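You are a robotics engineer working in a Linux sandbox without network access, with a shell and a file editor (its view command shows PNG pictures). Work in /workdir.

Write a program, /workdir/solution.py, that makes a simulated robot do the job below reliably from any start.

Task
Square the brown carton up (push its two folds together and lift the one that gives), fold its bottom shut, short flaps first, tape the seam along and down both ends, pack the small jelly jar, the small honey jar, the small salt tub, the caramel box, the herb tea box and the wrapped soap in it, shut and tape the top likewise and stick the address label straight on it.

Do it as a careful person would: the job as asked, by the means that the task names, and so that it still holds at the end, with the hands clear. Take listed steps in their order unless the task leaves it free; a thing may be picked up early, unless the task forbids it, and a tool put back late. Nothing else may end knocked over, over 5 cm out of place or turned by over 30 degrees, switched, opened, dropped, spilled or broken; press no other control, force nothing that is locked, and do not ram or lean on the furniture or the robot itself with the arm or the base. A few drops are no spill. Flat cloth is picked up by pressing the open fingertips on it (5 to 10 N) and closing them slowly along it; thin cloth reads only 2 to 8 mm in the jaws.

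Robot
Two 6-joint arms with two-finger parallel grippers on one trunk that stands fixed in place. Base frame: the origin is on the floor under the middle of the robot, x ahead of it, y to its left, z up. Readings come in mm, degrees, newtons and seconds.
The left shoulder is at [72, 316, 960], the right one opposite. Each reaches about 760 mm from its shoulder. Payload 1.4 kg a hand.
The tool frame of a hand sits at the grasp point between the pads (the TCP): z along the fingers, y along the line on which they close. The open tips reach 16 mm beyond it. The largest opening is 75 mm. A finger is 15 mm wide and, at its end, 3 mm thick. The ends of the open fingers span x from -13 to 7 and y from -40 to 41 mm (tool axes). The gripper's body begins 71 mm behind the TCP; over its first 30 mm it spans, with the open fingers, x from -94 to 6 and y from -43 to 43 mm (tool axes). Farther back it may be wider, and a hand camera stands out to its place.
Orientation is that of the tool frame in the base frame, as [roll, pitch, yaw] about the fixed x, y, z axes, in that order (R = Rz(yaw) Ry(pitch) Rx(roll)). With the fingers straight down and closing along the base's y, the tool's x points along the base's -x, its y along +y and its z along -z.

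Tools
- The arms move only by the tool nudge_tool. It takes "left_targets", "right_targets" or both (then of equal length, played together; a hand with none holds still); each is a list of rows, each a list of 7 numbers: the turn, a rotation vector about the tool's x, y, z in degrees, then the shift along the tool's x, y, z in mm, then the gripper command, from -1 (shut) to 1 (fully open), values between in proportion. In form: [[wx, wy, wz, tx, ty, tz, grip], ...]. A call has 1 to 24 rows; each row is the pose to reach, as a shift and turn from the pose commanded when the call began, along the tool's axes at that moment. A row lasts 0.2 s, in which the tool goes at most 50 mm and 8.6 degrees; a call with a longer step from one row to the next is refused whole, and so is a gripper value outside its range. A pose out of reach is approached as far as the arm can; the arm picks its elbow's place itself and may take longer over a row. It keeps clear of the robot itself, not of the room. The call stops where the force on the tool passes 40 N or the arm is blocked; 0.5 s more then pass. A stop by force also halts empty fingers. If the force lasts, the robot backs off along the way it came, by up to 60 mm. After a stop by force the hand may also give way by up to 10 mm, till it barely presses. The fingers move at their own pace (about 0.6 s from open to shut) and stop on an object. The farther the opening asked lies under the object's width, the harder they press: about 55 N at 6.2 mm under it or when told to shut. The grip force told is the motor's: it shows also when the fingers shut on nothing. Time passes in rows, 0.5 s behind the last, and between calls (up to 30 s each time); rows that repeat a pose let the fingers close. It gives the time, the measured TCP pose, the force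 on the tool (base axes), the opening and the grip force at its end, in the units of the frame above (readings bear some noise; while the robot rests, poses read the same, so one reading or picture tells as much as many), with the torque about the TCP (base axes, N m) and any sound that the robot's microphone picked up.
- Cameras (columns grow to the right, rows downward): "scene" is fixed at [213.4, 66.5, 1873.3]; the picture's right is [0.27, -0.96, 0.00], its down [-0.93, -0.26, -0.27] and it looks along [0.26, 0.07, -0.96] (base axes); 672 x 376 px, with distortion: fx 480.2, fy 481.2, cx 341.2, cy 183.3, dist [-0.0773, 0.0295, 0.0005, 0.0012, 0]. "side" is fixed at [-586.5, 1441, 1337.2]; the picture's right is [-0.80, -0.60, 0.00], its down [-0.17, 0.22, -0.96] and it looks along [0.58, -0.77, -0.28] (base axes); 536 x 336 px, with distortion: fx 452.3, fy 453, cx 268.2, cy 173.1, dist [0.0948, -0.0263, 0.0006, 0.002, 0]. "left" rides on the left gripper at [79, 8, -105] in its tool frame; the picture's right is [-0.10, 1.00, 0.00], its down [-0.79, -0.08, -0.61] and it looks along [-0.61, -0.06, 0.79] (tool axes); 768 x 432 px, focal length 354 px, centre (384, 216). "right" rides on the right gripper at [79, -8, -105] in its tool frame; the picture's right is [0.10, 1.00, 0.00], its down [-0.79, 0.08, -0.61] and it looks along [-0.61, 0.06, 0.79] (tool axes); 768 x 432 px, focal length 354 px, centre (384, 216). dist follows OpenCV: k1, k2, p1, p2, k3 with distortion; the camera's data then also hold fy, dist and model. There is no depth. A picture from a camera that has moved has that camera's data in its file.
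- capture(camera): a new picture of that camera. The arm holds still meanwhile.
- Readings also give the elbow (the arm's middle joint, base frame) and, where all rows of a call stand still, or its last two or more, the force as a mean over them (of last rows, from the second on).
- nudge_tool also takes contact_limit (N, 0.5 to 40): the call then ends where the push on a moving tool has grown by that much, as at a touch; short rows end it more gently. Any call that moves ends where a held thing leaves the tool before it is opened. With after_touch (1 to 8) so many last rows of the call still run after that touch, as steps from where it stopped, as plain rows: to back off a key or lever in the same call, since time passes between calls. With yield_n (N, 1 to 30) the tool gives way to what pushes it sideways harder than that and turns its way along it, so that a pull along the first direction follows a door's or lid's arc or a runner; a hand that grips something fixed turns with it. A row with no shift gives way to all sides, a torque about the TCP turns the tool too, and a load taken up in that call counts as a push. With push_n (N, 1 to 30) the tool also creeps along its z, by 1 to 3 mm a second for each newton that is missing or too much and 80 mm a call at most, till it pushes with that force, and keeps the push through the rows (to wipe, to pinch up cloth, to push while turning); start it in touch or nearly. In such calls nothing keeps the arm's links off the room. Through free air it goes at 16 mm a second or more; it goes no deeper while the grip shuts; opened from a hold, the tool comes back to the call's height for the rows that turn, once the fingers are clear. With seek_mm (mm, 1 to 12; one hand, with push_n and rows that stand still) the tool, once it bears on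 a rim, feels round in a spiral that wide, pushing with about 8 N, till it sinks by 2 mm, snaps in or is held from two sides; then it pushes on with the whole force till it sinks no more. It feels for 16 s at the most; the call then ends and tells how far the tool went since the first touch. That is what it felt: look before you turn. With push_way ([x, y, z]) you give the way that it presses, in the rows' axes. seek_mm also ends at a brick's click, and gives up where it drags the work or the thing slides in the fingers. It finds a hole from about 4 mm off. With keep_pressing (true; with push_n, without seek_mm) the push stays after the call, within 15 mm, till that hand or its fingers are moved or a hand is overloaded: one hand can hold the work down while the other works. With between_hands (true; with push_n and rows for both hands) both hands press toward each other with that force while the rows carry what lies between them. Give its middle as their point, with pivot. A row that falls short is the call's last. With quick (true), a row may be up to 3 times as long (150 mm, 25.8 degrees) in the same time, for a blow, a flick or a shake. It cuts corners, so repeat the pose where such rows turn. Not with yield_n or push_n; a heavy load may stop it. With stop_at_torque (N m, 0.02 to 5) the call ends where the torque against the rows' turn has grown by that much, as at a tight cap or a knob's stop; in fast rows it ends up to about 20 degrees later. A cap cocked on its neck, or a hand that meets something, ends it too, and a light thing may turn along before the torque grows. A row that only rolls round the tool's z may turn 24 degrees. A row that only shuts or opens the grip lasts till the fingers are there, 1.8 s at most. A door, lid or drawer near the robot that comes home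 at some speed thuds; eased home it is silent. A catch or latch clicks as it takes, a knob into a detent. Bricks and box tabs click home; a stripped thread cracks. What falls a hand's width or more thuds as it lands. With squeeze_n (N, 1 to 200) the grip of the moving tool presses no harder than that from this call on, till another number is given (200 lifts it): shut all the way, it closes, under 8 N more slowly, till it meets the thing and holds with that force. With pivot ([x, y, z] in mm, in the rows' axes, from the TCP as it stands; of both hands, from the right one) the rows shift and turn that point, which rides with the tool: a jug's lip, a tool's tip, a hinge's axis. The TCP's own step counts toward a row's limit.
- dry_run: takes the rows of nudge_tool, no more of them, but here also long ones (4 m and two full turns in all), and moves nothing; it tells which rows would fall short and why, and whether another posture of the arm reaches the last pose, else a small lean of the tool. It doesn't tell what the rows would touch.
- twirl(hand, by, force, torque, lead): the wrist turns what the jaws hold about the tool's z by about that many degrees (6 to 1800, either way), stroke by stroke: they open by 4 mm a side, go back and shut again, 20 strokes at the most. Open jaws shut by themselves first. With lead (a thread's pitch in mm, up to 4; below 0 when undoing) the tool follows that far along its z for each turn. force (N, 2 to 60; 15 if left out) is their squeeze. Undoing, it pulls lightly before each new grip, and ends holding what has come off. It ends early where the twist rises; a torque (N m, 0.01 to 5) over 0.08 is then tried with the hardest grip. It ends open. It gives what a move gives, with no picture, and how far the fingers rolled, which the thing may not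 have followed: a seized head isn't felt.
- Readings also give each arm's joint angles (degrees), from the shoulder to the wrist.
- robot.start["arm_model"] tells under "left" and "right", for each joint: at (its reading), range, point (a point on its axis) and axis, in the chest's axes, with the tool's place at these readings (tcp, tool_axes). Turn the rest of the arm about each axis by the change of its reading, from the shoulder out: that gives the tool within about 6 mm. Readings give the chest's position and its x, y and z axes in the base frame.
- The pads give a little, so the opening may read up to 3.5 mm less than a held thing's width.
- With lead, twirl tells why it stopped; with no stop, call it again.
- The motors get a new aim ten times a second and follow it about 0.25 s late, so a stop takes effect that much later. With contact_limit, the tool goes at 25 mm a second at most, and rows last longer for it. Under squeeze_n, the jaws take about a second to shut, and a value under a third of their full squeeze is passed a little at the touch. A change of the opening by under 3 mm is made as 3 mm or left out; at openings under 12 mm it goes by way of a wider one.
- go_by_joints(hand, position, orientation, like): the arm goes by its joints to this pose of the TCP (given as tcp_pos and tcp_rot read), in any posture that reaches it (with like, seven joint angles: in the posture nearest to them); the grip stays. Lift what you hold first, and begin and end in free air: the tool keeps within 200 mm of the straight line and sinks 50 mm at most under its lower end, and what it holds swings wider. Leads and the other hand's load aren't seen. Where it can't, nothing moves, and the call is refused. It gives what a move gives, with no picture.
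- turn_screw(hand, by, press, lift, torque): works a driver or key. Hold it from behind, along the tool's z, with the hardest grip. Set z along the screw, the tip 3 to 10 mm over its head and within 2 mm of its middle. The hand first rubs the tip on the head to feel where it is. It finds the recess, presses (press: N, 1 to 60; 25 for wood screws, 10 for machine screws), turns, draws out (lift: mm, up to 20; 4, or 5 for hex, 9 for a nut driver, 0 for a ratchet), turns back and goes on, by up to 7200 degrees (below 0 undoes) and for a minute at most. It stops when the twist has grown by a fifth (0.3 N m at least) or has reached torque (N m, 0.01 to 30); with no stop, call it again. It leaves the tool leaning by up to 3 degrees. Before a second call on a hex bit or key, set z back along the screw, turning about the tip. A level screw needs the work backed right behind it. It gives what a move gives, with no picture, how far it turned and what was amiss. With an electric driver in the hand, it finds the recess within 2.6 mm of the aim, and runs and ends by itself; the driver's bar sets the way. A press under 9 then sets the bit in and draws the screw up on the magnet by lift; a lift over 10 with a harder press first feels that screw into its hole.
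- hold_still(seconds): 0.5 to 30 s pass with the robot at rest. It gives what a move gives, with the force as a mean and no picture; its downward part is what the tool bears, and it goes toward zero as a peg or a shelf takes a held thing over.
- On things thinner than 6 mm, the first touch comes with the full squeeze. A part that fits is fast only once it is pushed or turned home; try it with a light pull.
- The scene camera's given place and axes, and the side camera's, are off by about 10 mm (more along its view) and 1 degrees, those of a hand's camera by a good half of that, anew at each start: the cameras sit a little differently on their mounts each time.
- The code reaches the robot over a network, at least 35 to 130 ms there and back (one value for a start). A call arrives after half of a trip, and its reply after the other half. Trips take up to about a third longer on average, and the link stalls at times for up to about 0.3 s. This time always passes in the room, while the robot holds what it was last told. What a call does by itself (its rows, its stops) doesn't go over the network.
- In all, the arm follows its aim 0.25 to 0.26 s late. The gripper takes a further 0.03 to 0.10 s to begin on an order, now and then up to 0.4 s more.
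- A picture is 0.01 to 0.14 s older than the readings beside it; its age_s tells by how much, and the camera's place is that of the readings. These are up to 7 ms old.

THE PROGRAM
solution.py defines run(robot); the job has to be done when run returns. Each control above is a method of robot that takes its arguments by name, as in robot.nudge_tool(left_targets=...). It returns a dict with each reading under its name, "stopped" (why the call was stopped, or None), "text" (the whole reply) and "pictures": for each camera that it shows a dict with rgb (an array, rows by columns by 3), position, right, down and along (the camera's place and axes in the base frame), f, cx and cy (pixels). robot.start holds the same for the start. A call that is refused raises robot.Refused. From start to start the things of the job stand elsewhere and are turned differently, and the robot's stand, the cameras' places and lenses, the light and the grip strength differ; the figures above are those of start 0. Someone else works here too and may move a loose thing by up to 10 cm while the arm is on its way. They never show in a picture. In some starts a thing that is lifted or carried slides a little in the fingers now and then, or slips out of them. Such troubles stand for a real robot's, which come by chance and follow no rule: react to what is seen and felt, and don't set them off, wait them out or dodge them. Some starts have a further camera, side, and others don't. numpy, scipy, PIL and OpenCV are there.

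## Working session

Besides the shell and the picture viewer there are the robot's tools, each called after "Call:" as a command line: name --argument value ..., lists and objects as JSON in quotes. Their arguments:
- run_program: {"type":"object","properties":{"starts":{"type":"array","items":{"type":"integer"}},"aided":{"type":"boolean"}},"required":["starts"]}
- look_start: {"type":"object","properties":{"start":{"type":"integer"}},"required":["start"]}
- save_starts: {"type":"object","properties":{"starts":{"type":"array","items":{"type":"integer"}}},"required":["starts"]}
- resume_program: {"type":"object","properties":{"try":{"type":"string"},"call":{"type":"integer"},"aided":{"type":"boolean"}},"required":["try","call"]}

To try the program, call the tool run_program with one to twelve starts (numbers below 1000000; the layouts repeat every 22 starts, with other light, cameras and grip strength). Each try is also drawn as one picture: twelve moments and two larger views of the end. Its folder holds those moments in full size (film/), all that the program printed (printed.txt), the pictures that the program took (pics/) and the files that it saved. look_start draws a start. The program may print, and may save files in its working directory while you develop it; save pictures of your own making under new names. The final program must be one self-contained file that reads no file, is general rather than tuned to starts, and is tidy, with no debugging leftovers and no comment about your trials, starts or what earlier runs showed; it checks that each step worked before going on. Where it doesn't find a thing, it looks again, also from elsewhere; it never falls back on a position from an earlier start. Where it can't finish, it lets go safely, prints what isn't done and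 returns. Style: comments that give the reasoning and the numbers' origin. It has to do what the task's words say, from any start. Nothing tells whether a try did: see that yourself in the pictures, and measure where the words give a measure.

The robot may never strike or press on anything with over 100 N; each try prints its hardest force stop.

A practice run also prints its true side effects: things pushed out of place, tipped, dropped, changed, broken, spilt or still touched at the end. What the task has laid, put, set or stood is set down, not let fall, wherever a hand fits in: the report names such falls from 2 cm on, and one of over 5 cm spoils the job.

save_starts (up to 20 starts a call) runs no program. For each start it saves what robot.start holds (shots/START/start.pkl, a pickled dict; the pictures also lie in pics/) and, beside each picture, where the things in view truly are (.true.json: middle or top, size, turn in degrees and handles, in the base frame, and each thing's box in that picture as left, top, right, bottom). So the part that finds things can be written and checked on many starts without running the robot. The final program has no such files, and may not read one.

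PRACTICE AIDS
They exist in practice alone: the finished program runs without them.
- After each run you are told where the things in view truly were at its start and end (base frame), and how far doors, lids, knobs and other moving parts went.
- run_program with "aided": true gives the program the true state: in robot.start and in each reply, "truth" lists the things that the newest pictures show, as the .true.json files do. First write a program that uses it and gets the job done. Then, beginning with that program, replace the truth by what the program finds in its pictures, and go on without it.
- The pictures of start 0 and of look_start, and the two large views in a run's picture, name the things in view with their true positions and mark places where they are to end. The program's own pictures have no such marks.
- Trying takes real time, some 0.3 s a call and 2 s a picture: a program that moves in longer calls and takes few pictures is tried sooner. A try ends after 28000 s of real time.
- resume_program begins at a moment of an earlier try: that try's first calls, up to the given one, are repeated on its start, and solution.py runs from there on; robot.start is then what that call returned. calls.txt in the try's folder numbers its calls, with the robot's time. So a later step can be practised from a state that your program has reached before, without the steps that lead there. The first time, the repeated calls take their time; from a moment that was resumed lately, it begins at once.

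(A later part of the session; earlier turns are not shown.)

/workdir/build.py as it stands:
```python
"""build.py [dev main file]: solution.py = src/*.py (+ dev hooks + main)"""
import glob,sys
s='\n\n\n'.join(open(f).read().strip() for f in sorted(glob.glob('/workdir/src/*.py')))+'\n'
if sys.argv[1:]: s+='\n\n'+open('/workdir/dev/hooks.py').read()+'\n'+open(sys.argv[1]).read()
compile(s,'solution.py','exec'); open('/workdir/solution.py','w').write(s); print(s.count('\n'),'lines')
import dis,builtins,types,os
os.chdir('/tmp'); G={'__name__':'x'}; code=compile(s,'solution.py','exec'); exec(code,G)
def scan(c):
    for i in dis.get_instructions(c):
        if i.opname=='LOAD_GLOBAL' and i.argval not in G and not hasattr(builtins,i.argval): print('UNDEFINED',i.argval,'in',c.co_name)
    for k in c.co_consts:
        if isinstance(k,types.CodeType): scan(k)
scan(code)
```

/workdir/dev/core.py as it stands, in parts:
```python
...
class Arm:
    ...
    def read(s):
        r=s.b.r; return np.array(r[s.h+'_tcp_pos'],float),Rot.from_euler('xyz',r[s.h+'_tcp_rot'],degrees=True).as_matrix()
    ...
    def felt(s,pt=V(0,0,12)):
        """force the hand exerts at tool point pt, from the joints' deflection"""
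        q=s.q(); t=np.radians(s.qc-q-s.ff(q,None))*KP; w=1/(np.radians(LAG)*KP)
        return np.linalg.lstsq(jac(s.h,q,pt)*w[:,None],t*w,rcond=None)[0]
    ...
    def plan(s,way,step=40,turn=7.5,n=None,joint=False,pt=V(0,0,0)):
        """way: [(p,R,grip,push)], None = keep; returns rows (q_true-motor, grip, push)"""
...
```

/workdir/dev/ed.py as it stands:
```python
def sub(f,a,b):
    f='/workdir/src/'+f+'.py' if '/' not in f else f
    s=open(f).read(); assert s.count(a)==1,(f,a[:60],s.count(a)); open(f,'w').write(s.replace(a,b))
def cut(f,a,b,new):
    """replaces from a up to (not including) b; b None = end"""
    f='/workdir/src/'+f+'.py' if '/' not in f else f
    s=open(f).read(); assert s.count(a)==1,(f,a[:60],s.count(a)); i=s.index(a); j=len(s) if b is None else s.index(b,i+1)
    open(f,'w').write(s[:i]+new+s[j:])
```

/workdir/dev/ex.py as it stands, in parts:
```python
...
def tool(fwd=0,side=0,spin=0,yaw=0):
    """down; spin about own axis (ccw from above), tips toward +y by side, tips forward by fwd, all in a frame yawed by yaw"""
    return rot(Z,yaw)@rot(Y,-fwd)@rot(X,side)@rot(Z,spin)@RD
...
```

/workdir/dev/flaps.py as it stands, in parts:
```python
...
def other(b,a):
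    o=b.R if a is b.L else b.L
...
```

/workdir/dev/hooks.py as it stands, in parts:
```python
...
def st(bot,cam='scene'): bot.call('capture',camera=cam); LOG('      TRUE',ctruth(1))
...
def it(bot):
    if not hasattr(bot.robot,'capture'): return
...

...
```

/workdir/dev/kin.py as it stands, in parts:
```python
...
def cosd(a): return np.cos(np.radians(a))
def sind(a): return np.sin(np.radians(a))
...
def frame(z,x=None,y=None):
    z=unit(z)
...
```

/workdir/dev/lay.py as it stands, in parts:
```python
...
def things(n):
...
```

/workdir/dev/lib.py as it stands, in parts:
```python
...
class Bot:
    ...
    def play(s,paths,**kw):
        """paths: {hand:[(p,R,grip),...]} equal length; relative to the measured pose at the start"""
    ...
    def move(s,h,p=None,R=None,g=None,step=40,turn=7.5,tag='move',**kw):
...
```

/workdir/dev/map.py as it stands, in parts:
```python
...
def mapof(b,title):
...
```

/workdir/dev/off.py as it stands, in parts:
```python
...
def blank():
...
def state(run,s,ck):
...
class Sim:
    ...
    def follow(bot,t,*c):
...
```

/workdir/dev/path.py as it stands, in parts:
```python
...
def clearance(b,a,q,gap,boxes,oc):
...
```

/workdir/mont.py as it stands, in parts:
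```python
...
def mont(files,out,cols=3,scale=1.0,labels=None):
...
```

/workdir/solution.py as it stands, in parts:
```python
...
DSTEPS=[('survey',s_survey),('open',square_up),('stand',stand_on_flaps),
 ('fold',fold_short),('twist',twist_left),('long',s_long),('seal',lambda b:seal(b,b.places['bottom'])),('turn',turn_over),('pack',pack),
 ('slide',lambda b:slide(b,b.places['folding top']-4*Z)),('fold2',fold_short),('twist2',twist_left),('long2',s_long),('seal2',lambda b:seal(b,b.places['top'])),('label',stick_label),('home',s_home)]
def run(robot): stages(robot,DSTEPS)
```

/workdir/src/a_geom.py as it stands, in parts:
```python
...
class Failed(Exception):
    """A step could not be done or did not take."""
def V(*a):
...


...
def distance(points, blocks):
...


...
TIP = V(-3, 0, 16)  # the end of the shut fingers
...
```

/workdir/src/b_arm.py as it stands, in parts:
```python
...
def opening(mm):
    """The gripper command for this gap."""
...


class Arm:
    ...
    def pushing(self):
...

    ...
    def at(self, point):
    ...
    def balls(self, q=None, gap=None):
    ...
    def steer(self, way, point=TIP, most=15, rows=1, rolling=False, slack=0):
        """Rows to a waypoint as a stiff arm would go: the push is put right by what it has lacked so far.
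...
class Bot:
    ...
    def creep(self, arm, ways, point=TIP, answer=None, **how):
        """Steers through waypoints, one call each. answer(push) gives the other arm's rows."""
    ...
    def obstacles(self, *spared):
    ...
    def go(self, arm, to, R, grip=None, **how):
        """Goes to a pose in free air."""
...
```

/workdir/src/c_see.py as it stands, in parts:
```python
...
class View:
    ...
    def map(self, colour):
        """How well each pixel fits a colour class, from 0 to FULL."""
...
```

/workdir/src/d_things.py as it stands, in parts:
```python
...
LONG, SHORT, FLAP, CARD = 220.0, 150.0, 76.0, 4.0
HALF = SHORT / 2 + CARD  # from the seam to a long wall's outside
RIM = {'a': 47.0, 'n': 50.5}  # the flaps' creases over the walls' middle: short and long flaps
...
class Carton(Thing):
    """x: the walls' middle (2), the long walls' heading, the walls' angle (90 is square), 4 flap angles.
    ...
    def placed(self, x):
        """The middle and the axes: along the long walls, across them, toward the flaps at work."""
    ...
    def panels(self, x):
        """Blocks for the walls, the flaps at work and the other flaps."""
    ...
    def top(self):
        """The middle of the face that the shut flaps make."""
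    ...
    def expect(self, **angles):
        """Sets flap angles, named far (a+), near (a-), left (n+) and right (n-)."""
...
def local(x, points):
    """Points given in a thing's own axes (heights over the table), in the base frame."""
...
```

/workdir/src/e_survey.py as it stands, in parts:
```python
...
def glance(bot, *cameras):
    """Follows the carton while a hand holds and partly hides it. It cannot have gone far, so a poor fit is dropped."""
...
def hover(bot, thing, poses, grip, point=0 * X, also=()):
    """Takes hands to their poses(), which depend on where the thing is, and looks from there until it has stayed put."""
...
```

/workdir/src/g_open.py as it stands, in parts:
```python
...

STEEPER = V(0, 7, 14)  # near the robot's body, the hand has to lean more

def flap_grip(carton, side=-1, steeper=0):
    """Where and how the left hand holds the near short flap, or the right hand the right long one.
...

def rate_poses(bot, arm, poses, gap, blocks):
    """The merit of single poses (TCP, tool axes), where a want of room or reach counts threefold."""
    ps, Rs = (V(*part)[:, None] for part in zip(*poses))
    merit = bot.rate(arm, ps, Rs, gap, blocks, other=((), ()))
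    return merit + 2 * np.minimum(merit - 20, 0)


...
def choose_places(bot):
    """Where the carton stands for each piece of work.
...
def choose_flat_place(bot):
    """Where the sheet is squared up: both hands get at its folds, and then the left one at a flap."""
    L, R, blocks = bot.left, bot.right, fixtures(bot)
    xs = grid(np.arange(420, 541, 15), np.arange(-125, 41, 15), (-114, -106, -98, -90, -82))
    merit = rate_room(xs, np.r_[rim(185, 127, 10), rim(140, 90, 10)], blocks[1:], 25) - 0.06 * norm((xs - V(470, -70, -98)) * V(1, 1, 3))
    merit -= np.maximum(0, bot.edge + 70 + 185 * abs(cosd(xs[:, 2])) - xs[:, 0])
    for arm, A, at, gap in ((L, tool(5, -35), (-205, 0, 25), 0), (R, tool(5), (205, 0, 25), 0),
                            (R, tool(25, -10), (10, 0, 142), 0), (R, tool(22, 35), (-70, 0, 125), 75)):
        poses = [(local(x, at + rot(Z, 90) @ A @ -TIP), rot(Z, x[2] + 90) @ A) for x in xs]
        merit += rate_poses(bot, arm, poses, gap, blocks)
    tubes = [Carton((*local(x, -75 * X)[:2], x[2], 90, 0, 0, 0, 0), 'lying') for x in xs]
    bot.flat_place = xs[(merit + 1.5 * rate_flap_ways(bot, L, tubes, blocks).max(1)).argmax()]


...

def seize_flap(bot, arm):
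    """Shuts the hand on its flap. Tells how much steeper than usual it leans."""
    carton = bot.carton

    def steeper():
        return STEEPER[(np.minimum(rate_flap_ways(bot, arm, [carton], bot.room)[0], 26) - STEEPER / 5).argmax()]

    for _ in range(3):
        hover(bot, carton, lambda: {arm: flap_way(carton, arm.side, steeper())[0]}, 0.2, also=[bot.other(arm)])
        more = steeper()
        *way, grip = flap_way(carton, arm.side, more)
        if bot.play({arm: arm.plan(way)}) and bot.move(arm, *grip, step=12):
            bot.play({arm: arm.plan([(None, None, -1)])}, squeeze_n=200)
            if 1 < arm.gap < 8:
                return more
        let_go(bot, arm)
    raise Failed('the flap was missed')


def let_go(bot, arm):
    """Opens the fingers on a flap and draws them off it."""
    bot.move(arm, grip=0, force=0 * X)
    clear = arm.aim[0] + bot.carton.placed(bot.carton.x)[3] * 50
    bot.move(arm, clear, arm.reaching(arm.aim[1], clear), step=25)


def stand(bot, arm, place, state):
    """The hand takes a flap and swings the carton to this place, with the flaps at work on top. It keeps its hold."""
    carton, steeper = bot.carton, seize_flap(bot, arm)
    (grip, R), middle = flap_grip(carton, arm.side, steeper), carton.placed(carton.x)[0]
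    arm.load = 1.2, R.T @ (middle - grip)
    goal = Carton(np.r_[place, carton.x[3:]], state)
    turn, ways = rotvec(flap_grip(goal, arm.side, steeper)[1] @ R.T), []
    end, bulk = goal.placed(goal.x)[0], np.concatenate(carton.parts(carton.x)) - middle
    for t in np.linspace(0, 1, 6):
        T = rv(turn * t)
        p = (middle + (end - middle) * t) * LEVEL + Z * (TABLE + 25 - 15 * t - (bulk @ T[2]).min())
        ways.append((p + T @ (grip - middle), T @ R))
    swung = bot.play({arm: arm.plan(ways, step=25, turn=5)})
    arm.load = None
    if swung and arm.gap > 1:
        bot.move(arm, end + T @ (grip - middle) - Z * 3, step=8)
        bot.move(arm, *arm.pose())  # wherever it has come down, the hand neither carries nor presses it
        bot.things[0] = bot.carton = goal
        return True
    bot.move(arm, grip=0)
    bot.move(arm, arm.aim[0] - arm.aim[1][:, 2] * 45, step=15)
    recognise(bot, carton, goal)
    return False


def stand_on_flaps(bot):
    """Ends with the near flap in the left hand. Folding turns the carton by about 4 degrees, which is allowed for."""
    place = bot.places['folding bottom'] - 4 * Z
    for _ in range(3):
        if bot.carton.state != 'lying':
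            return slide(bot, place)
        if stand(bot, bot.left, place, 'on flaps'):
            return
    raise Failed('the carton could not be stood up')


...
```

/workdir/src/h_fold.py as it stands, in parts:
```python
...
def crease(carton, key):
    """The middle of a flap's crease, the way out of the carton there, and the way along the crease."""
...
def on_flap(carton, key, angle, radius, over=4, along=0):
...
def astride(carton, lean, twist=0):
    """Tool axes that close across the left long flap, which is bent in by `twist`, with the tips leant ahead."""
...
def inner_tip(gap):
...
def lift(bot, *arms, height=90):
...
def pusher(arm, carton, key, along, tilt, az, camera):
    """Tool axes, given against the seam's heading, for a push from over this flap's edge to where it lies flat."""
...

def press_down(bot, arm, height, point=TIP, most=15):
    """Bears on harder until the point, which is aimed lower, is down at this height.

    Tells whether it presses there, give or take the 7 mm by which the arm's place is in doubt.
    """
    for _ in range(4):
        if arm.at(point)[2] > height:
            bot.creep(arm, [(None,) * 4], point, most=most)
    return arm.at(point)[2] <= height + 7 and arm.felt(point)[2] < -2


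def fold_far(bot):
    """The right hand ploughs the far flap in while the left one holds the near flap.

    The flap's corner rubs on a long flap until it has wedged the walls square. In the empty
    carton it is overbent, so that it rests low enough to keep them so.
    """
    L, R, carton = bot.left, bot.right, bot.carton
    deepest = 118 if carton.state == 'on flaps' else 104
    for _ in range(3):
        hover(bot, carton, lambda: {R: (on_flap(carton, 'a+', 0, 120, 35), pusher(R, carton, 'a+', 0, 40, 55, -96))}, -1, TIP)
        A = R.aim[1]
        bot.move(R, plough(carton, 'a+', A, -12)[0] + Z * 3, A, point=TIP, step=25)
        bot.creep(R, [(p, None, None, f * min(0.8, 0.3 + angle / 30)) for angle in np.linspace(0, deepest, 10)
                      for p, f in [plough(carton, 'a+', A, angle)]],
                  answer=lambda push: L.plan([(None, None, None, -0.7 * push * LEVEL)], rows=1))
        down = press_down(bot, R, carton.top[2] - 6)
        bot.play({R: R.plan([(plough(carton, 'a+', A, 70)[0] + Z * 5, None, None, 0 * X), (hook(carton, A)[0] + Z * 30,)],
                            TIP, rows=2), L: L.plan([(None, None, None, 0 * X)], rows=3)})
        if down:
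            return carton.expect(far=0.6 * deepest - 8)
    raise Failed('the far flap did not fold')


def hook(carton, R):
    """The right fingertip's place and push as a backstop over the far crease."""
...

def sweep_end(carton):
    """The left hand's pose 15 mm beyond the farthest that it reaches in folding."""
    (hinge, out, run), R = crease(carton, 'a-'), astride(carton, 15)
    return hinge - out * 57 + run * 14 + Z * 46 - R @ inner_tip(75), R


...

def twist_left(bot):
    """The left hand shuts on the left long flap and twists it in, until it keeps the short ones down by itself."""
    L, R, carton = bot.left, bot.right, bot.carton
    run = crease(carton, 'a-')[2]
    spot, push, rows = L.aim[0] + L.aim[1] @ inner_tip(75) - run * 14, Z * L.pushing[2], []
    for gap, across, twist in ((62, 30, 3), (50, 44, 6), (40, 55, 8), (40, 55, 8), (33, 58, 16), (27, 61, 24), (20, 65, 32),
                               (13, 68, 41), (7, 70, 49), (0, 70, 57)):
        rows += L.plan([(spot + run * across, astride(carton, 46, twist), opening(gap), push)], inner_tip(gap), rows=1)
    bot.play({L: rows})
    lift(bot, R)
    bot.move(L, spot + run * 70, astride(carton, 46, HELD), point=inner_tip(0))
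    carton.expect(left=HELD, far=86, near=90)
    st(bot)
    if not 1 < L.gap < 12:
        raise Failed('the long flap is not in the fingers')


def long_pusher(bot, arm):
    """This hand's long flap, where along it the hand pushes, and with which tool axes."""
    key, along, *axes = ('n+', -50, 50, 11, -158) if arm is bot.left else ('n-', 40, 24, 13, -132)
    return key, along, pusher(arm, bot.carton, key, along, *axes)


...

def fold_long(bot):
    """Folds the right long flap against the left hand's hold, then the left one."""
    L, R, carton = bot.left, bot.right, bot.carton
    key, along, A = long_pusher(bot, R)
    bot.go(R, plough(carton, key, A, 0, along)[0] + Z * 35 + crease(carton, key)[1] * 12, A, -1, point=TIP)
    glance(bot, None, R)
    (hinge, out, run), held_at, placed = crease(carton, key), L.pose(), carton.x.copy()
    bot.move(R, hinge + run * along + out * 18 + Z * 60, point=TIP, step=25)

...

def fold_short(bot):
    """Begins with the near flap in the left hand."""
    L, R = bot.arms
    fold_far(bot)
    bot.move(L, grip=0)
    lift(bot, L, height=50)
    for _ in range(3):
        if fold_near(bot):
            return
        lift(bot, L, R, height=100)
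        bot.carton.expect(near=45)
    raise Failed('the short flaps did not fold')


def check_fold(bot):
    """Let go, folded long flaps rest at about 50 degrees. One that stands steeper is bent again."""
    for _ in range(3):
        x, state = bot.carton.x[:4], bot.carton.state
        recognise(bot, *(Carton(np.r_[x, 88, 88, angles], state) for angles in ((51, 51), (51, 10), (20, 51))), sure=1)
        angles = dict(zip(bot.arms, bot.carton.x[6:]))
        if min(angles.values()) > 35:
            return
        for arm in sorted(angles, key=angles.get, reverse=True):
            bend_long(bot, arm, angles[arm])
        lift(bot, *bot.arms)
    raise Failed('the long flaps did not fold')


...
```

```bash
cd /workdir; export OMP_NUM_THREADS=1; cat dev/ed.py; cat > /tmp/e.py <<'E'
exec(open('/workdir/dev/ed.py').read())
f='src/g_open.py'
cut(f,"STEEPER = V(0, 7, 14)","def rate_poses",'''def flap_grip(carton, side=-1):
    """Where and how the left hand holds the near short flap, or the right hand the right long one.

    It leans along the flap, so that it can do so before and after a quarter turn, and holds so far
    toward one corner that the fingers' flared roots stay clear of the flap at the other.
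    """
    flap, off, lean = (1, 43, 35) if side < 0 else (3, 15, 15)
    middle, _, axes = carton.panels(carton.x)[1][flap]
    run, reach, face = axes.T
    return middle + reach * 31 - run * off, frame(-reach * cosd(lean) - run * sind(lean), -side * face)


def flap_way(carton, side):
    """The poses by which the open fingers go onto the flap. Where that is level, they come down in front of it."""
    (grip, R), out = flap_grip(carton, side), carton.placed(carton.x)[3]
    if out[2] > 0.5:
        return [(grip + out * 55, R), (grip, R)]
    return [(grip + out * 32 + Z * height, R) for height in (130, 70, 10)] + [(grip, R)]


def rate_flap_ways(bot, cartons, blocks):
    ways = [flap_way(carton, -1) for carton in cartons]
    return rate_poses(bot, bot.left, sum(ways, []), 45, blocks).reshape(len(cartons), -1).min(-1)


''')
sub(f,"1.5 * rate_flap_ways(bot, L, tubes, blocks).max(1))","1.5 * rate_flap_ways(bot, tubes, blocks))")
cut(f,"def seize_flap","def let_go",'''def seize_flap(bot, arm):
    carton = bot.carton
    for _ in range(3):
        hover(bot, carton, lambda: {arm: flap_way(carton, arm.side)[0]}, 0.2, also=[bot.other(arm)])
        *way, grip = flap_way(carton, arm.side)
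        if bot.play({arm: arm.plan(way)}) and bot.move(arm, *grip, step=12):
            bot.play({arm: arm.plan([(None, None, -1)])}, squeeze_n=200)
            if 1 < arm.gap < 8:
                return
        let_go(bot, arm)
    raise Failed('the flap was missed')


''')
sub(f,'''    carton, steeper = bot.carton, seize_flap(bot, arm)
    (grip, R), middle = flap_grip(carton, arm.side, steeper), carton''','''    seize_flap(bot, arm)
    carton = bot.carton
    (grip, R), middle = flap_grip(carton, arm.side), carton''')
sub(f,"flap_grip(goal, arm.side, steeper)","flap_grip(goal, arm.side)")
E
python3 /tmp/e.py; cat > /tmp/m.py <<'E'
exec(open('/workdir/dev/map.py').read().split("if __name__")[0])
ims=[]
for s in range(22):
    run,ck=(96,'open') if s in(1,5,9) or s>12 else (94,'room')
    b=state(run,s,ck); b.room[0]=blank().room[0]; choose_places(b); 
    blocks=b.obstacles(b.carton,b.gun,*b.items)
    g=b.gun; b.things.remove(g); choose_flat_place(b); b.things.append(g); x=b.flat_place
    t=Carton((*local(x,-75*X)[:2],x[2],90,0,0,0,0),'lying'); w=flap_way(t,-1)
    q,m=b.left.reach(V(*[p for p,_ in w]),V(*[R for _,R in w]))
    print(s,x,w[-1][0].round(),b.clearance(b.left,q,45,b.room,True,((),())).round(),m.round())
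    if s in (5,9,18,3,7,20): ims.append(mapof(b,str(s)))
mont(ims,'/workdir/v/a.png',3,.72,['']*len(ims))
E
python3 /tmp/m.py
```

```text
def sub(f,a,b):
    f='/workdir/src/'+f+'.py' if '/' not in f else f
    s=open(f).read(); assert s.count(a)==1,(f,a[:60],s.count(a)); open(f,'w').write(s.replace(a,b))
def cut(f,a,b,new):
    """replaces from a up to (not including) b; b None = end"""
    f='/workdir/src/'+f+'.py' if '/' not in f else f
    s=open(f).read(); assert s.count(a)==1,(f,a[:60],s.count(a)); i=s.index(a); j=len(s) if b is None else s.index(b,i+1)
    open(f,'w').write(s[:i]+new+s[j:])
0 [465. -80. -98.] [376. 121. 756.] [19. 25. 11. 11.] [24. 18. 17. 23.]
1 [480. -65. -98.] [391. 136. 756.] [34. 38. 14. 11.] [23. 17. 16. 23.]
2 [480. -65. -98.] [391. 136. 756.] [34. 38. 14. 11.] [24. 18. 17. 24.]
3 [480. -65. -98.] [391. 136. 756.] [34. 38. 15. 11.] [24. 18. 17. 24.]
4 [ 465. -110.  -98.] [376.  91. 756.] [19. 25. 12. 11.] [33. 27. 26. 32.]
5 [ 465. -125.  -98.] [376.  76. 756.] [19. 25. 16. 11.] [33. 28. 26. 32.]
6 [465. -80. -98.] [376. 121. 756.] [19. 25. 11. 11.] [24. 17. 16. 22.]
7 [480. -65. -98.] [391. 136. 756.] [34. 38. 14. 11.] [25. 19. 18. 25.]
8 [480. -65. -98.] [391. 136. 756.] [34. 38. 13. 11.] [22. 16. 14. 21.]
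9 [480. -65. -98.] [391. 136. 756.] [34. 38. 13. 11.] [26. 21. 20. 27.]
10 [480. -65. -98.] [391. 136. 756.] [34. 38. 17. 11.] [22. 15. 14. 20.]
11 [480. -65. -98.] [391. 136. 756.] [34. 38. 13. 11.] [25. 19. 18. 25.]
12 [480. -65. -98.] [391. 136. 756.] [34. 38. 15. 11.] [25. 18. 17. 23.]
13 [480. -65. -98.] [391. 136. 756.] [34. 38. 13. 11.] [27. 21. 20. 27.]
14 [465. -80. -98.] [376. 121. 756.] [19. 25. 11. 11.] [25. 19. 17. 23.]
15 [480. -65. -98.] [391. 136. 756.] [34. 38. 17. 11.] [23. 16. 14. 21.]
16 [480. -65. -98.] [391. 136. 756.] [34. 38. 14. 11.] [25. 19. 18. 24.]
17 [480. -65. -98.] [391. 136. 756.] [34. 38. 15. 11.] [23. 16. 15. 22.]
18 [480. -65. -98.] [391. 136. 756.] [34. 38. 13. 11.] [24. 19. 17. 24.]
19 [480. -65. -98.] [391. 136. 756.] [34. 38. 15. 11.] [26. 20. 19. 25.]
20 [480. -65. -98.] [391. 136. 756.] [34. 38. 13. 11.] [24. 18. 17. 24.]
21 [480. -65. -98.] [391. 136. 756.] [34. 38. 15. 11.] [25. 19. 18. 25.]
```

View /workdir/v/a.png

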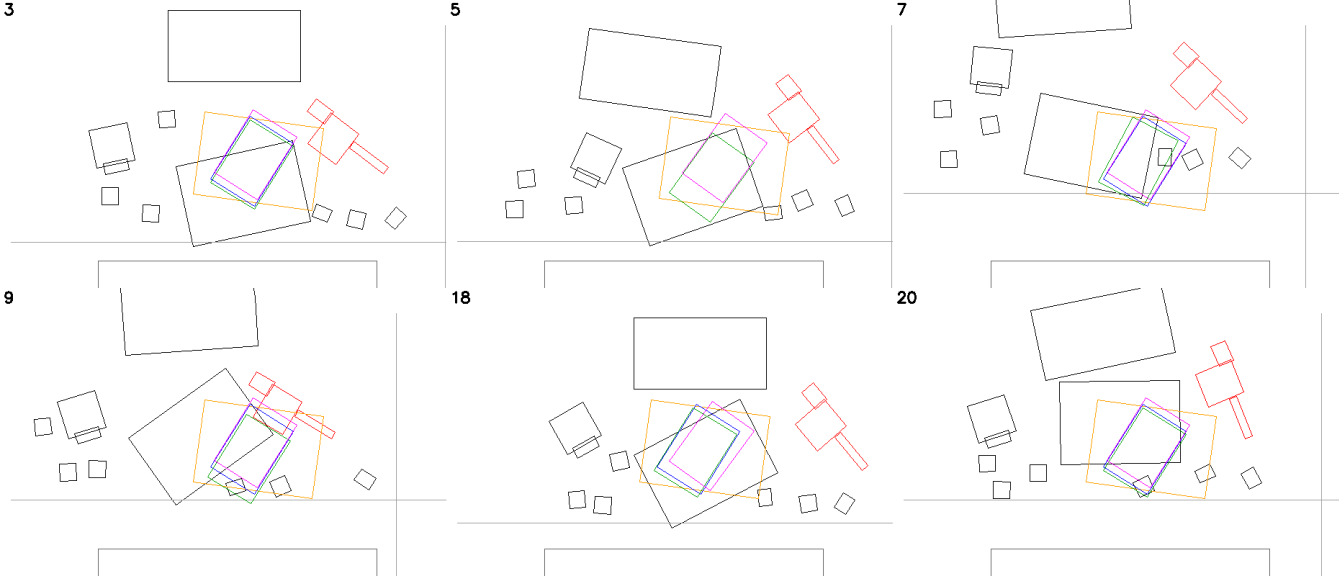

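```bash
cd /workdir; export OMP_NUM_THREADS=1; sed -n 1,150p src/d_things.py
```

```text
# =====================================================================================
# The things of the job. Sizes are measured; colour classes take
# warm = (r - b) / sum, green = (2 g - r - b) / sum and the brightness, all against the table.
# =====================================================================================
def card(warm, green, bright):
    return ramp(warm, 0.04, 0.18)


def lit_card(warm, green, bright):
    return np.clip(warm * bright / 0.22, 0, 1.3)


def brown(warm, green, bright):
    return np.minimum(ramp(warm, 0.05, 0.11), ramp(abs(green), 0.11, 0.07))


def vivid(warm, green, bright):
    return ramp(np.hypot(warm, green), 0.03, 0.17)


def grey(warm, green, bright):
    return np.minimum(ramp(np.hypot(warm, green), 0.07, 0.035), ramp(bright, 1.7, 1.3))


def gold(warm, green, bright):
    return np.minimum(ramp(warm, 0.07, 0.13), ramp(green, 0.045, 0.085))


def amber(warm, green, bright):
    return np.minimum(ramp(warm, 0.15, 0.25), ramp(green, -0.03, 0.01))


def orange(warm, green, bright):
    return np.minimum(ramp(warm, 0.22, 0.3), ramp(abs(green + 0.07), 0.09, 0.05))


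def red(warm, green, bright):
    return ramp(green, -0.12, -0.22)


def blue(warm, green, bright):
    return ramp(warm, -0.05, -0.16)


def leaf(warm, green, bright):
    return ramp(green - warm, 0.03, 0.13)


def white(warm, green, bright):
    return np.minimum(ramp(bright, 0.95, 1.65), ramp(np.hypot(warm, green), 0.13, 0.07))


def dark(warm, green, bright):
    return np.minimum(ramp(bright, 0.9, 0.7), ramp(warm, 0.0, -0.06))


LONG, SHORT, FLAP, CARD = 220.0, 150.0, 76.0, 4.0
HALF = SHORT / 2 + CARD  # from the seam to a long wall's outside
RIM = {'a': 47.0, 'n': 50.5}  # the flaps' creases over the walls' middle: short and long flaps
FLAPS = ('a+', 'a-', 'n+', 'n-')


class Carton(Thing):
    """x: the walls' middle (2), the long walls' heading, the walls' angle (90 is square), 4 flap angles.

    a runs along the long walls and n across them; a flap is named by the side that it hangs on.
    Lying on a long wall or on end, it has the flaps at work toward the robot; otherwise they are on top.
    """
    spread = V(25, 25, 10, 10, 6, 6, 6, 6)
    reaches, enough = (20, 14, 10, 7, 5, 3), (0.45, 60)

    def __init__(self, x, state):
        super().__init__('carton', card, np.array(x, float))
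        self.state = state  # 'lying', 'on flaps', 'on end' or 'upright'

    def placed(self, x):
        """The middle and the axes: along the long walls, across them, toward the flaps at work."""
        a = toward(x[2])
        if self.state == 'lying':
            return V(x[0], x[1], TABLE + CARD + SHORT / 2 * sind(x[3])), a, Z, np.cross(a, Z)
        if self.state == 'on end':
            return V(x[0], x[1], TABLE + CARD + LONG / 2), Z, np.cross(Z, a), -a
        return V(x[0], x[1], TABLE + RIM['n'] + (FLAP if self.state == 'on flaps' else CARD)), a, np.cross(Z, a), Z

    def panels(self, x):
        """Blocks for the walls, the flaps at work and the other flaps."""
        middle, a, n, w = self.placed(x)
        d = n * sind(x[3]) + a * cosd(x[3])
        walls, flaps, lower = [], [], []
        for key, angle in zip(FLAPS, x[4:]):
            sign, rim = (1 if key[1] == '+' else -1), RIM[key[0]]
            run, length, shift = (d, SHORT, a * LONG / 2) if key[0] == 'a' else (a, LONG, d * SHORT / 2)
            out = np.cross(run, w)
            out = out * np.sign(out @ shift) * sign
            wall = middle + sign * shift + out * CARD / 2
            walls.append(block(wall, (length / 2, rim, CARD / 2), np.c_[run, w, out]))
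            for group, up, t in ((flaps, w, angle), (lower, -w, 90 * (self.state in ('on end', 'upright')))):
                reach, face = up * cosd(t) - out * sind(t), up * sind(t) + out * cosd(t)
                hinge = wall + up * rim - out * CARD / 2
                group.append(block(hinge + reach * FLAP / 2 + face * CARD / 2,
                                   (length / 2 - 3, FLAP / 2, CARD / 2), np.c_[run, reach, face]))
        return walls, flaps, lower

    def parts(self, x):
        return [corners(b) for group in self.panels(x) for b in group]

    def blocks(self):
        return sum(self.panels(self.x), [])

    @property
    def yaws(self):
        return self.x[2] + np.arange(-48, 49, 8)

    def probes(self):
        walls, flaps, lower = self.panels(np.r_[0, 0, 0, self.x[3:]])
        inside = np.concatenate([corners(block(b[0], b[1] * V(.8, .7, 0), b[2]))[::2] for b in walls + lower])
        outside = np.concatenate([corners(b) for b in walls]) * V(1.35, 1.45, 0)
        if self.state == 'lying':
            outside = grid((-145, 145), (-100, 0, 100), [0])
        if self.state == 'on end':
            outside = grid((-110, -40, 30), (-115, 115), [220])
        return [(inside - Z * TABLE, card, 1), (outside[::4 if len(outside) > 8 else 1], card, 0)]

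    @property
    def top(self):
        """The middle of the face that the shut flaps make."""
        return self.placed(self.x)[0] + Z * (RIM['n'] + 2)

    def expect(self, **angles):
        """Sets flap angles, named far (a+), near (a-), left (n+) and right (n-)."""
        for name, angle in angles.items():
            self.x[4 + ('far', 'near', 'left', 'right').index(name)] = angle


class Sheet(Thing):
    """The upper faces of the flat carton. Its cut edges lie in shadow, so these give the sharper outline."""
    spread = V(40, 40, 10)
    reaches, enough = (20, 14, 8, 5, 3), (0.3, 60)
    yaws = np.arange(-150, -29, 6)

    def __init__(self, x=None):
        super().__init__('flat carton', lit_card, x)

    def parts(self, x):
        a = toward(x[2])  # to the right; the short wall lies on the left and slopes down to its fold
        faces = []
        for u0, u1, w0, w1 in ((-185, -35, -47, 47), (-35, 185, -50.5, 50.5), (-182, -39, 47, 123),
                               (-182, -39, -123, -47), (-31, 181, 50.5, 126.5), (-31, 181, -126.5, -50.5)):
            faces.append(np.array([V(x[0], x[1], TABLE + 13 + min(u + 35, 0) * 0.035) + a * u + np.cross(Z, a) * w
                                   for u in (u0, u1) for w in (w0, w1)]))
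```

```bash
cd /workdir; export OMP_NUM_THREADS=1; cat > /tmp/e.py <<'E'
exec(open('/workdir/dev/ed.py').read())
f='src/h_fold.py'
cut(f,"def press_down","def fold_far",'''def press_down(bot, heights):
    """The hands bear on harder until their points, which are aimed lower, are down: {arm: (point, height)}.

    Tells whether they press there, give or take the 7 mm by which an arm's place is in doubt.
    """
    for _ in range(4):
        if any(arm.at(point)[2] > height for arm, (point, height) in heights.items()):
            bot.play({arm: arm.steer((None,) * 4, point) for arm, (point, _) in heights.items()})
    return all(arm.at(point)[2] <= height + 7 and arm.felt(point)[2] < -2 for arm, (point, height) in heights.items())


def far_pusher(bot):
    return pusher(bot.right, bot.carton, 'a+', 0, 40, 55, -96)


''')
sub(f,"pusher(R, carton, 'a+', 0, 40, 55, -96))}","far_pusher(bot))}")
sub(f,"press_down(bot, R, carton.top[2] - 6)","press_down(bot, {R: (TIP, carton.top[2] - 6)})")
cut(f,"def sweep_end","def long_pusher",'''def heel(gap):
    """The corner with which the left hand's inner finger, leaning, bears on the near flap."""
    return inner_tip(gap) + 7 * X


def sweep_end(carton):
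    """The left hand's pose 15 mm beyond the farthest that it reaches in folding."""
    (hinge, out, run), R = crease(carton, 'a-'), astride(carton, 15)
    return hinge - out * 57 + run * 14 + Z * 46 - R @ inner_tip(75), R


def bend_near(bot):
    """The left hand stands astride the left long flap and sweeps the near flap down with its inner finger.

    The hand is nearly upright, because one that leans into its push ducks and jams. The right hand is the backstop.
    """
    L, R, carton = bot.left, bot.right, bot.carton
    hinge, out, run = crease(carton, 'a-')
    hinge, tip, A = hinge + 14 * run, inner_tip(75), far_pusher(bot)
    stop, hold = hook(carton, A)
    bot.play({L: L.plan([(hinge + out * 20 + Z * 100, astride(carton, 15), 1)], tip, by_joints=True),
              R: R.plan([(stop + Z * 30, A)], TIP)})
    bot.play({L: L.plan([(hinge + out * 14 + Z * 56,)], tip, rows=3), R: R.plan([(stop, None, None, 0.2 * hold)], TIP, rows=3)})
    # Inward and up from the crease (mm), push inward and down (N):
    steps = ((0, 56, 2, 0), (14, 55, 3.3, 0), (30, 51, 3.5, .8), (42, 44, 3.3, 1.8), (50, 33, 3, 3), (55, 20, 2, 4),
             (57, 8, 1, 4.6), (57, 1, 0, 4.8))
    bot.creep(L, [(hinge - out * d + Z * h, None, None, -out * level - Z * down) for d, h, level, down in steps], tip,
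              answer=lambda push: R.plan([(None, None, None, hold * np.clip(-push @ out / 3.3, 0.2, 1.5))], TIP, rows=1))
    press_down(bot, {L: (tip, hinge[2] + 7)})
    st(bot)
    bot.play({L: L.plan([(hinge - out * 52 + Z * 27, None, None, 0 * X), (hinge - out * 34 + Z * 52,)], tip, rows=2),
              R: R.plan([(stop + Z * 30, None, None, 0 * X), (on_flap(carton, 'a+', 40, 60, 6),)], TIP, rows=2)})
    carton.expect(near=50)


def on_near(carton, angle, across):
    """The heel's place on the near flap: so near the crease that the palm stays behind the end of the long flap."""
    return on_flap(carton, 'a-', angle, 31, along=across)


def press_short(bot):
    """Presses both bent short flaps flat, and tells whether they lie so. A fingertip doesn't slide on the card,
    it drags the carton along: hence each follows its flap's arc.
    """
    L, R, carton = bot.left, bot.right, bot.carton
    bot.move(L, on_near(carton, 10, 40) + Z * 10, astride(carton, 46), opening(60), point=heel(60))
    glance(bot, None, L, R)
    hinge, out, _ = crease(carton, 'a-')
    bot.play({L: L.plan([(on_near(carton, 35, 47), astride(carton, 46, 4), opening(52))], heel(52), rows=2),
              R: R.plan([(on_flap(carton, 'a+', 45, 60, 6),)], TIP, rows=2)})
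    for angle in (57, 70, 81, 90, 97, 97):
        push = -(out * cosd(angle) + Z * sind(angle)) * min(7.5, (angle - 50) / 5.5)
        bot.play({L: L.steer((on_near(carton, angle, 47), None, None, push), heel(52)),
                  R: R.steer((on_flap(carton, 'a+', angle, 60), None, None, -4 * Z * (angle > 70)))})
    down = press_down(bot, {L: (heel(52), hinge[2] + 4), R: (TIP, hinge[2] + 3)})
    st(bot)
    return down


HELD = 48  # the left long flap's angle in the hand; from there on it keeps the short flaps under the right one


def twist_left(bot):
    """The left hand shuts on the left long flap and twists it in, until it keeps the short ones down by itself."""
    L, R, carton = bot.left, bot.right, bot.carton
    bot.creep(L, [(on_near(carton, 97, 55), astride(carton, 46, 8), opening(40), None)], heel(40), rows=2)
    push, rows = Z * L.pushing[2], []
    for gap, across, twist in ((33, 58, 16), (27, 61, 24), (20, 65, 32), (13, 68, 41), (7, 70, 49), (0, 70, 57)):
        rows += L.plan([(on_near(carton, 97, across), astride(carton, 46, twist), opening(gap), push)], heel(gap), rows=1)
    bot.play({L: rows})
    lift(bot, R)
    bot.move(L, on_near(carton, 97, 70), astride(carton, 46, HELD), point=heel(0))
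    st(bot)
    return 1 < L.gap < 12


''')
cut(f,"def fold_short","def check_fold",'''def fold_short(bot):
    """Begins with the near flap in the left hand, and ends with the left long flap there."""
    L, R, carton = bot.left, bot.right, bot.carton
    fold_far(bot)
    bot.move(L, grip=0)
    lift(bot, L, height=50)
    glance(bot, None, L, R)
    for _ in range(3):
        bend_near(bot)
        if press_short(bot) and twist_left(bot):
            return carton.expect(left=HELD, far=86, near=90)
        bot.move(L, L.at(0 * X), astride(carton, 46), opening(50), 0 * X)
        bot.move(L, L.aim[0] - L.aim[1][:, 2] * 60)
        lift(bot, L, R, height=70)
        follow(bot, carton, None, L, R)
    raise Failed('the short flaps did not fold')


''')
sub(f,"    twist_left(bot)\n    fold_long","    fold_long")
f='src/g_open.py'
sub(f,'''def stand_on_flaps(bot):''','''def push_off(bot):
    """Where the lying carton leaves the left hand no room before the robot's body, its left end is pushed ahead."""
    L, carton = bot.left, bot.carton
    for _ in range(3):
        q = L.reach(*(V(*part) for part in zip(*flap_way(carton, -1))))[0]
        lack = 12 - (distance(L.balls(q, 45)[0], bot.room[:1]) - L.balls(q, 45)[1]).min()
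        if lack < 4:
            return
        middle, a, _, out = carton.placed(carton.x)
        edge = middle - a * 90 + out * (RIM['n'] + FLAP) + Z * (HALF - 10)  # of the upper long flap
        bot.go(L, edge + out * 25 + Z * 50, tool(15), -1, point=TIP)
        bot.move(L, edge + out * 25, point=TIP, step=25)
        bot.creep(L, [(edge + out * (6 - lack * t), None, None, 0 * X) for t in (0, .5, 1, 1)], most=4)
        bot.play({L: L.plan([(edge + out * 25, None, None, 0 * X), (edge + out * 25 + Z * 90,)], TIP)})
        follow(bot, carton, None, *bot.arms)


def stand_on_flaps(bot):''')
sub(f,'''        if stand(bot, bot.left, place''','''        push_off(bot)
        if stand(bot, bot.left, place''')
sub(f,"Carton((*local(x, -75 * X)[:2], x[2], 90, 0, 0, 0, 0), 'lying') for x in xs]","Carton((*local(x, -75 * X)[:2], x[2] + 3, 90, 0, 0, 0, 0), 'lying') for x in xs]")
E
python3 /tmp/e.py; sed -i "s/,('twist',twist_left)//; s/,('twist2',twist_left)//" dev/m.py; python3 build.py dev/m.py; grep -n "press_down\|twist_left\|fold_near" src/*.py dev/off.py; grep CKPT runs/096_start9/log.txt runs/096_start5/log.txt runs/096_start1/log.txt
```

```text
2924 lines
src/h_fold.py:60:def press_down(bot, heights):
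src/h_fold.py:90:        down = press_down(bot, {R: (TIP, carton.top[2] - 6)})
src/h_fold.py:133:    press_down(bot, {L: (tip, hinge[2] + 7)})
src/h_fold.py:159:    down = press_down(bot, {L: (heel(52), hinge[2] + 4), R: (TIP, hinge[2] + 3)})
src/h_fold.py:167:def twist_left(bot):
src/h_fold.py:277:        if press_short(bot) and twist_left(bot):
runs/096_start9/log.txt:CKPT survey call 0 t 0
runs/096_start9/log.txt:CKPT open call 32 t 34
runs/096_start9/log.txt:CKPT stand call 151 t 238
runs/096_start9/log.txt:CKPT fold call 162 t 255
runs/096_start5/log.txt:CKPT survey call 0 t 0
runs/096_start5/log.txt:CKPT open call 32 t 34
runs/096_start5/log.txt:CKPT stand call 145 t 232
runs/096_start1/log.txt:CKPT survey call 0 t 0
runs/096_start1/log.txt:CKPT open call 32 t 34
runs/096_start1/log.txt:CKPT stand call 127 t 215
runs/096_start1/log.txt:CKPT fold call 138 t 232
runs/096_start1/log.txt:CKPT twist call 176 t 267
```

Call:
resume_program --try "096_start9" --call 162 --aided true

```text
start 9: the program ran to its end; ended at 964 s after 558 calls; force stops 0; side effects: none; picture: runs/097_start9/film.png
truly, at the start (base frame, mm): brown carton middle [477.0, 170.0, 722.0], turned -54.0 degrees; small jelly jar middle [419.0, 429.0, 751.0], turned -41.0 degrees; brown carton inside top [441.0, 144.0, 798.0], turned -54.0 degrees; small honey jar middle [410.0, 520.0, 751.0], turned 40.0 degrees; small salt tub middle [551.0, 598.0, 750.0], turned -99.0 degrees; caramel box middle [364.0, 2.0, 750.0], turned -71.0 degrees; herb tea box middle [366.0, -135.0, 752.0], turned -157.0 degrees; wrapped soap middle [386.0, -399.0, 737.0], turned -124.0 degrees; address label middle [563.0, 470.0, 795.0], turned -73.0 degrees; brown carton front bottom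 flap middle [405.0, 119.0, 722.0], turned to 0.0 degrees (shut 90.0, open 0.0); brown carton left bottom flap middle [388.0, 149.0, 728.0], turned to 0.0 degrees (shut 90.0, open 0.0); brown carton back bottom flap middle [493.0, -3.0, 731.0], turned to 0.0 degrees (shut 90.0, open 0.0); brown carton right bottom flap middle [516.0, -29.0, 724.0], turned to -0.0 degrees (shut 90.0, open 0.0); brown carton left wall middle [457.0, 199.0, 728.0], turned to 2.0 degrees (shut 90.0, open 0.0); brown carton back wall middle [565.0, 49.0, 731.0], turned to 178.0 degrees (shut 90.0, open 0.0); brown carton left top flap middle [526.0, 249.0, 728.0], turned to 0.0 degrees (shut 90.0, open 0.0)
truly, at the end (base frame, mm): brown carton middle [382.0, -36.0, 846.0], turned -49.0 degrees; small jelly jar middle [419.0, 429.0, 751.0], turned -41.0 degrees; brown carton inside top [440.0, 15.0, 891.0], turned -49.0 degrees; small honey jar middle [410.0, 520.0, 751.0], turned 40.0 degrees; small salt tub middle [551.0, 598.0, 750.0], turned -99.0 degrees; caramel box middle [490.0, -323.0, 750.0], turned -71.0 degrees; herb tea box middle [386.0, -260.0, 752.0], turned -156.0 degrees; wrapped soap middle [386.0, -399.0, 737.0], turned -124.0 degrees; address label middle [563.0, 470.0, 795.0], turned -73.0 degrees; brown carton left bottom flap middle [391.0, 72.0, 897.0], turned to 84.8 degrees (shut 90.0, open 0.0); brown carton left wall middle [366.0, 100.0, 846.0], turned to 90.9 degrees (shut 90.0, open 0.0); brown carton front bottom flap middle [388.0, -31.0, 935.0], turned to 10.5 degrees (shut 90.0, open 0.0); brown carton back bottom flap middle [486.0, 58.0, 933.0], turned to 21.8 degrees (shut 90.0, open 0.0); brown carton left top flap middle [366.0, 100.0, 762.0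], turned to 0.3 degrees (shut 90.0, open 0.0); brown carton right bottom flap middle [488.0, -40.0, 900.0], turned to 80.2 degrees (shut 90.0, open 0.0); brown carton back wall middle [496.0, 68.0, 846.0], turned to 89.1 degrees (shut 90.0, open 0.0)
truly, parts that move: brown carton front bottom flap turns from 90 (shut) to 0 (open) degrees: 0 at the start, -0.3 to 34.5 on the way, 10.5 at the end; brown carton left bottom flap turns from 90 (shut) to 0 (open) degrees: 0 at the start, -4.6 to 130.4 on the way, 84.8 at the end; brown carton back bottom flap turns from 90 (shut) to 0 (open) degrees: 0 at the start, -0.9 to 55.7 on the way, 21.8 at the end; brown carton right bottom flap turns from 90 (shut) to 0 (open) degrees: -0 at the start, -0 to 127.9 on the way, 80.2 at the end; brown carton left wall turns from 90 (shut) to 0 (open) degrees: 2 at the start, 2 to 135 on the way, 90.9 at the end; brown carton back wall turns from 90 (shut) to 0 (open) degrees: 178 at the start, 45 to 178 on the way, 89.1 at the end; brown carton left top flap turns from 90 (shut) to 0 (open) degrees: 0 at the start, 0 to 0.6 on the way, 0.3 at the end; brown carton front top flap turns from 90 (shut) to 0 (open) degrees: 0 at the start, -1.5 to 3.2 on the way, 0.8 at the end
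FAILED seal Failed('the tape does not cover the seam and its ends')
```

Call:
resume_program --try "096_start5" --call 145 --aided true

```text
start 5: the program ran to its end; ended at 340 s after 111 calls; force stops 0; side effects: parcel left bottom is still touched; parcel right bottom is still touched; parcel front bottom is still touched; picture: runs/098_start5/film.png
truly, at the start (base frame, mm): brown carton middle [375.0, 41.0, 722.0], turned -71.0 degrees; small jelly jar middle [425.0, 487.0, 751.0], turned -49.0 degrees; brown carton inside top [333.0, 26.0, 798.0], turned -71.0 degrees; small honey jar middle [332.0, 524.0, 751.0], turned 158.0 degrees; small salt tub middle [342.0, 341.0, 750.0], turned 165.0 degrees; caramel box middle [320.0, -279.0, 750.0], turned 98.0 degrees; herb tea box middle [358.0, -371.0, 752.0], turned -66.0 degrees; wrapped soap middle [341.0, -502.0, 737.0], turned -157.0 degrees; address label middle [467.0, 282.0, 795.0], turned -115.0 degrees; brown carton back bottom flap middle [340.0, -130.0, 731.0], turned to 0.0 degrees (shut 90.0, open 0.0); brown carton front bottom flap middle [291.0, 12.0, 722.0], turned to 0.0 degrees (shut 90.0, open 0.0); brown carton left bottom flap middle [283.0, 46.0, 728.0], turned to 0.0 degrees (shut 90.0, open 0.0); brown carton back wall middle [424.0, -101.0, 731.0], turned to 178.0 degrees (shut 90.0, open 0.0); brown carton left wall middle [364.0, 74.0, 728.0], turned to 2.0 degrees (shut 90.0, open 0.0); label feeder middle [491.0, 270.0, 757.0], turned -115.0 degrees; brown carton back top flap middle [508.0, -72.0, 731.0], turned to 0.0 degrees (shut 90.0, open 0.0)
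truly, at the end (base frame, mm): brown carton middle [357.0, -104.0, 846.0], turned -46.0 degrees; small jelly jar middle [425.0, 487.0, 751.0], turned -49.0 degrees; brown carton inside top [413.0, -51.0, 891.0], turned -46.0 degrees; small honey jar middle [332.0, 524.0, 751.0], turned 158.0 degrees; small salt tub middle [342.0, 341.0, 750.0], turned 165.0 degrees; caramel box middle [429.0, -561.0, 750.0], turned 93.0 degrees; herb tea box middle [358.0, -371.0, 752.0], turned -66.0 degrees; wrapped soap middle [341.0, -502.0, 737.0], turned -157.0 degrees; address label middle [467.0, 282.0, 795.0], turned -115.0 degrees; brown carton right bottom flap middle [457.0, -105.0, 911.0], turned to 61.7 degrees (shut 90.0, open 0.0); brown carton left bottom flap middle [332.0, 33.0, 931.0], turned to 6.7 degrees (shut 90.0, open 0.0); brown carton right wall middle [483.0, -126.0, 846.0], turned to 97.5 degrees (shut 90.0, open 0.0); brown carton front bottom flap middle [352.0, -109.0, 934.0], turned to -10.5 degrees (shut 90.0, open 0.0); brown carton back bottom flap middle [455.0, 15.0, 935.0], turned to -1.4 degrees (shut 90.0, open 0.0); brown carton left wall middle [329.0, 36.0, 846.0], turned to 97.5 degrees (shut 90.0, open 0.0); brown carton back wall middle [454.0, 15.0, 847.0], turned to 82.5 degrees (shut 90.0, open 0.0)
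truly, parts that move: brown carton back bottom flap turns from 90 (shut) to 0 (open) degrees: 0 at the start, -14.9 to 5.1 on the way, -1.4 at the end; brown carton front bottom flap turns from 90 (shut) to 0 (open) degrees: 0 at the start, -21.5 to 0.6 on the way, -10.5 at the end; brown carton left bottom flap turns from 90 (shut) to 0 (open) degrees: 0 at the start, 0 to 9.3 on the way, 6.7 at the end; brown carton back wall turns from 90 (shut) to 0 (open) degrees: 178 at the start, 45 to 178 on the way, 82.5 at the end; brown carton left wall turns from 90 (shut) to 0 (open) degrees: 2 at the start, 2 to 135 on the way, 97.5 at the end; brown carton back top flap turns from 90 (shut) to 0 (open) degrees: 0 at the start, 0 to 0 on the way, 0 at the end; brown carton left top flap turns from 90 (shut) to 0 (open) degrees: 0 at the start, 0 to 9.4 on the way, 1.2 at the end; brown carton front top flap turns from 90 (shut) to 0 (open) degrees: 0 at the start, 0 to 0 on the way, 0 at the end
FAILED fold Failed('the right arm was stopped on its way')
```

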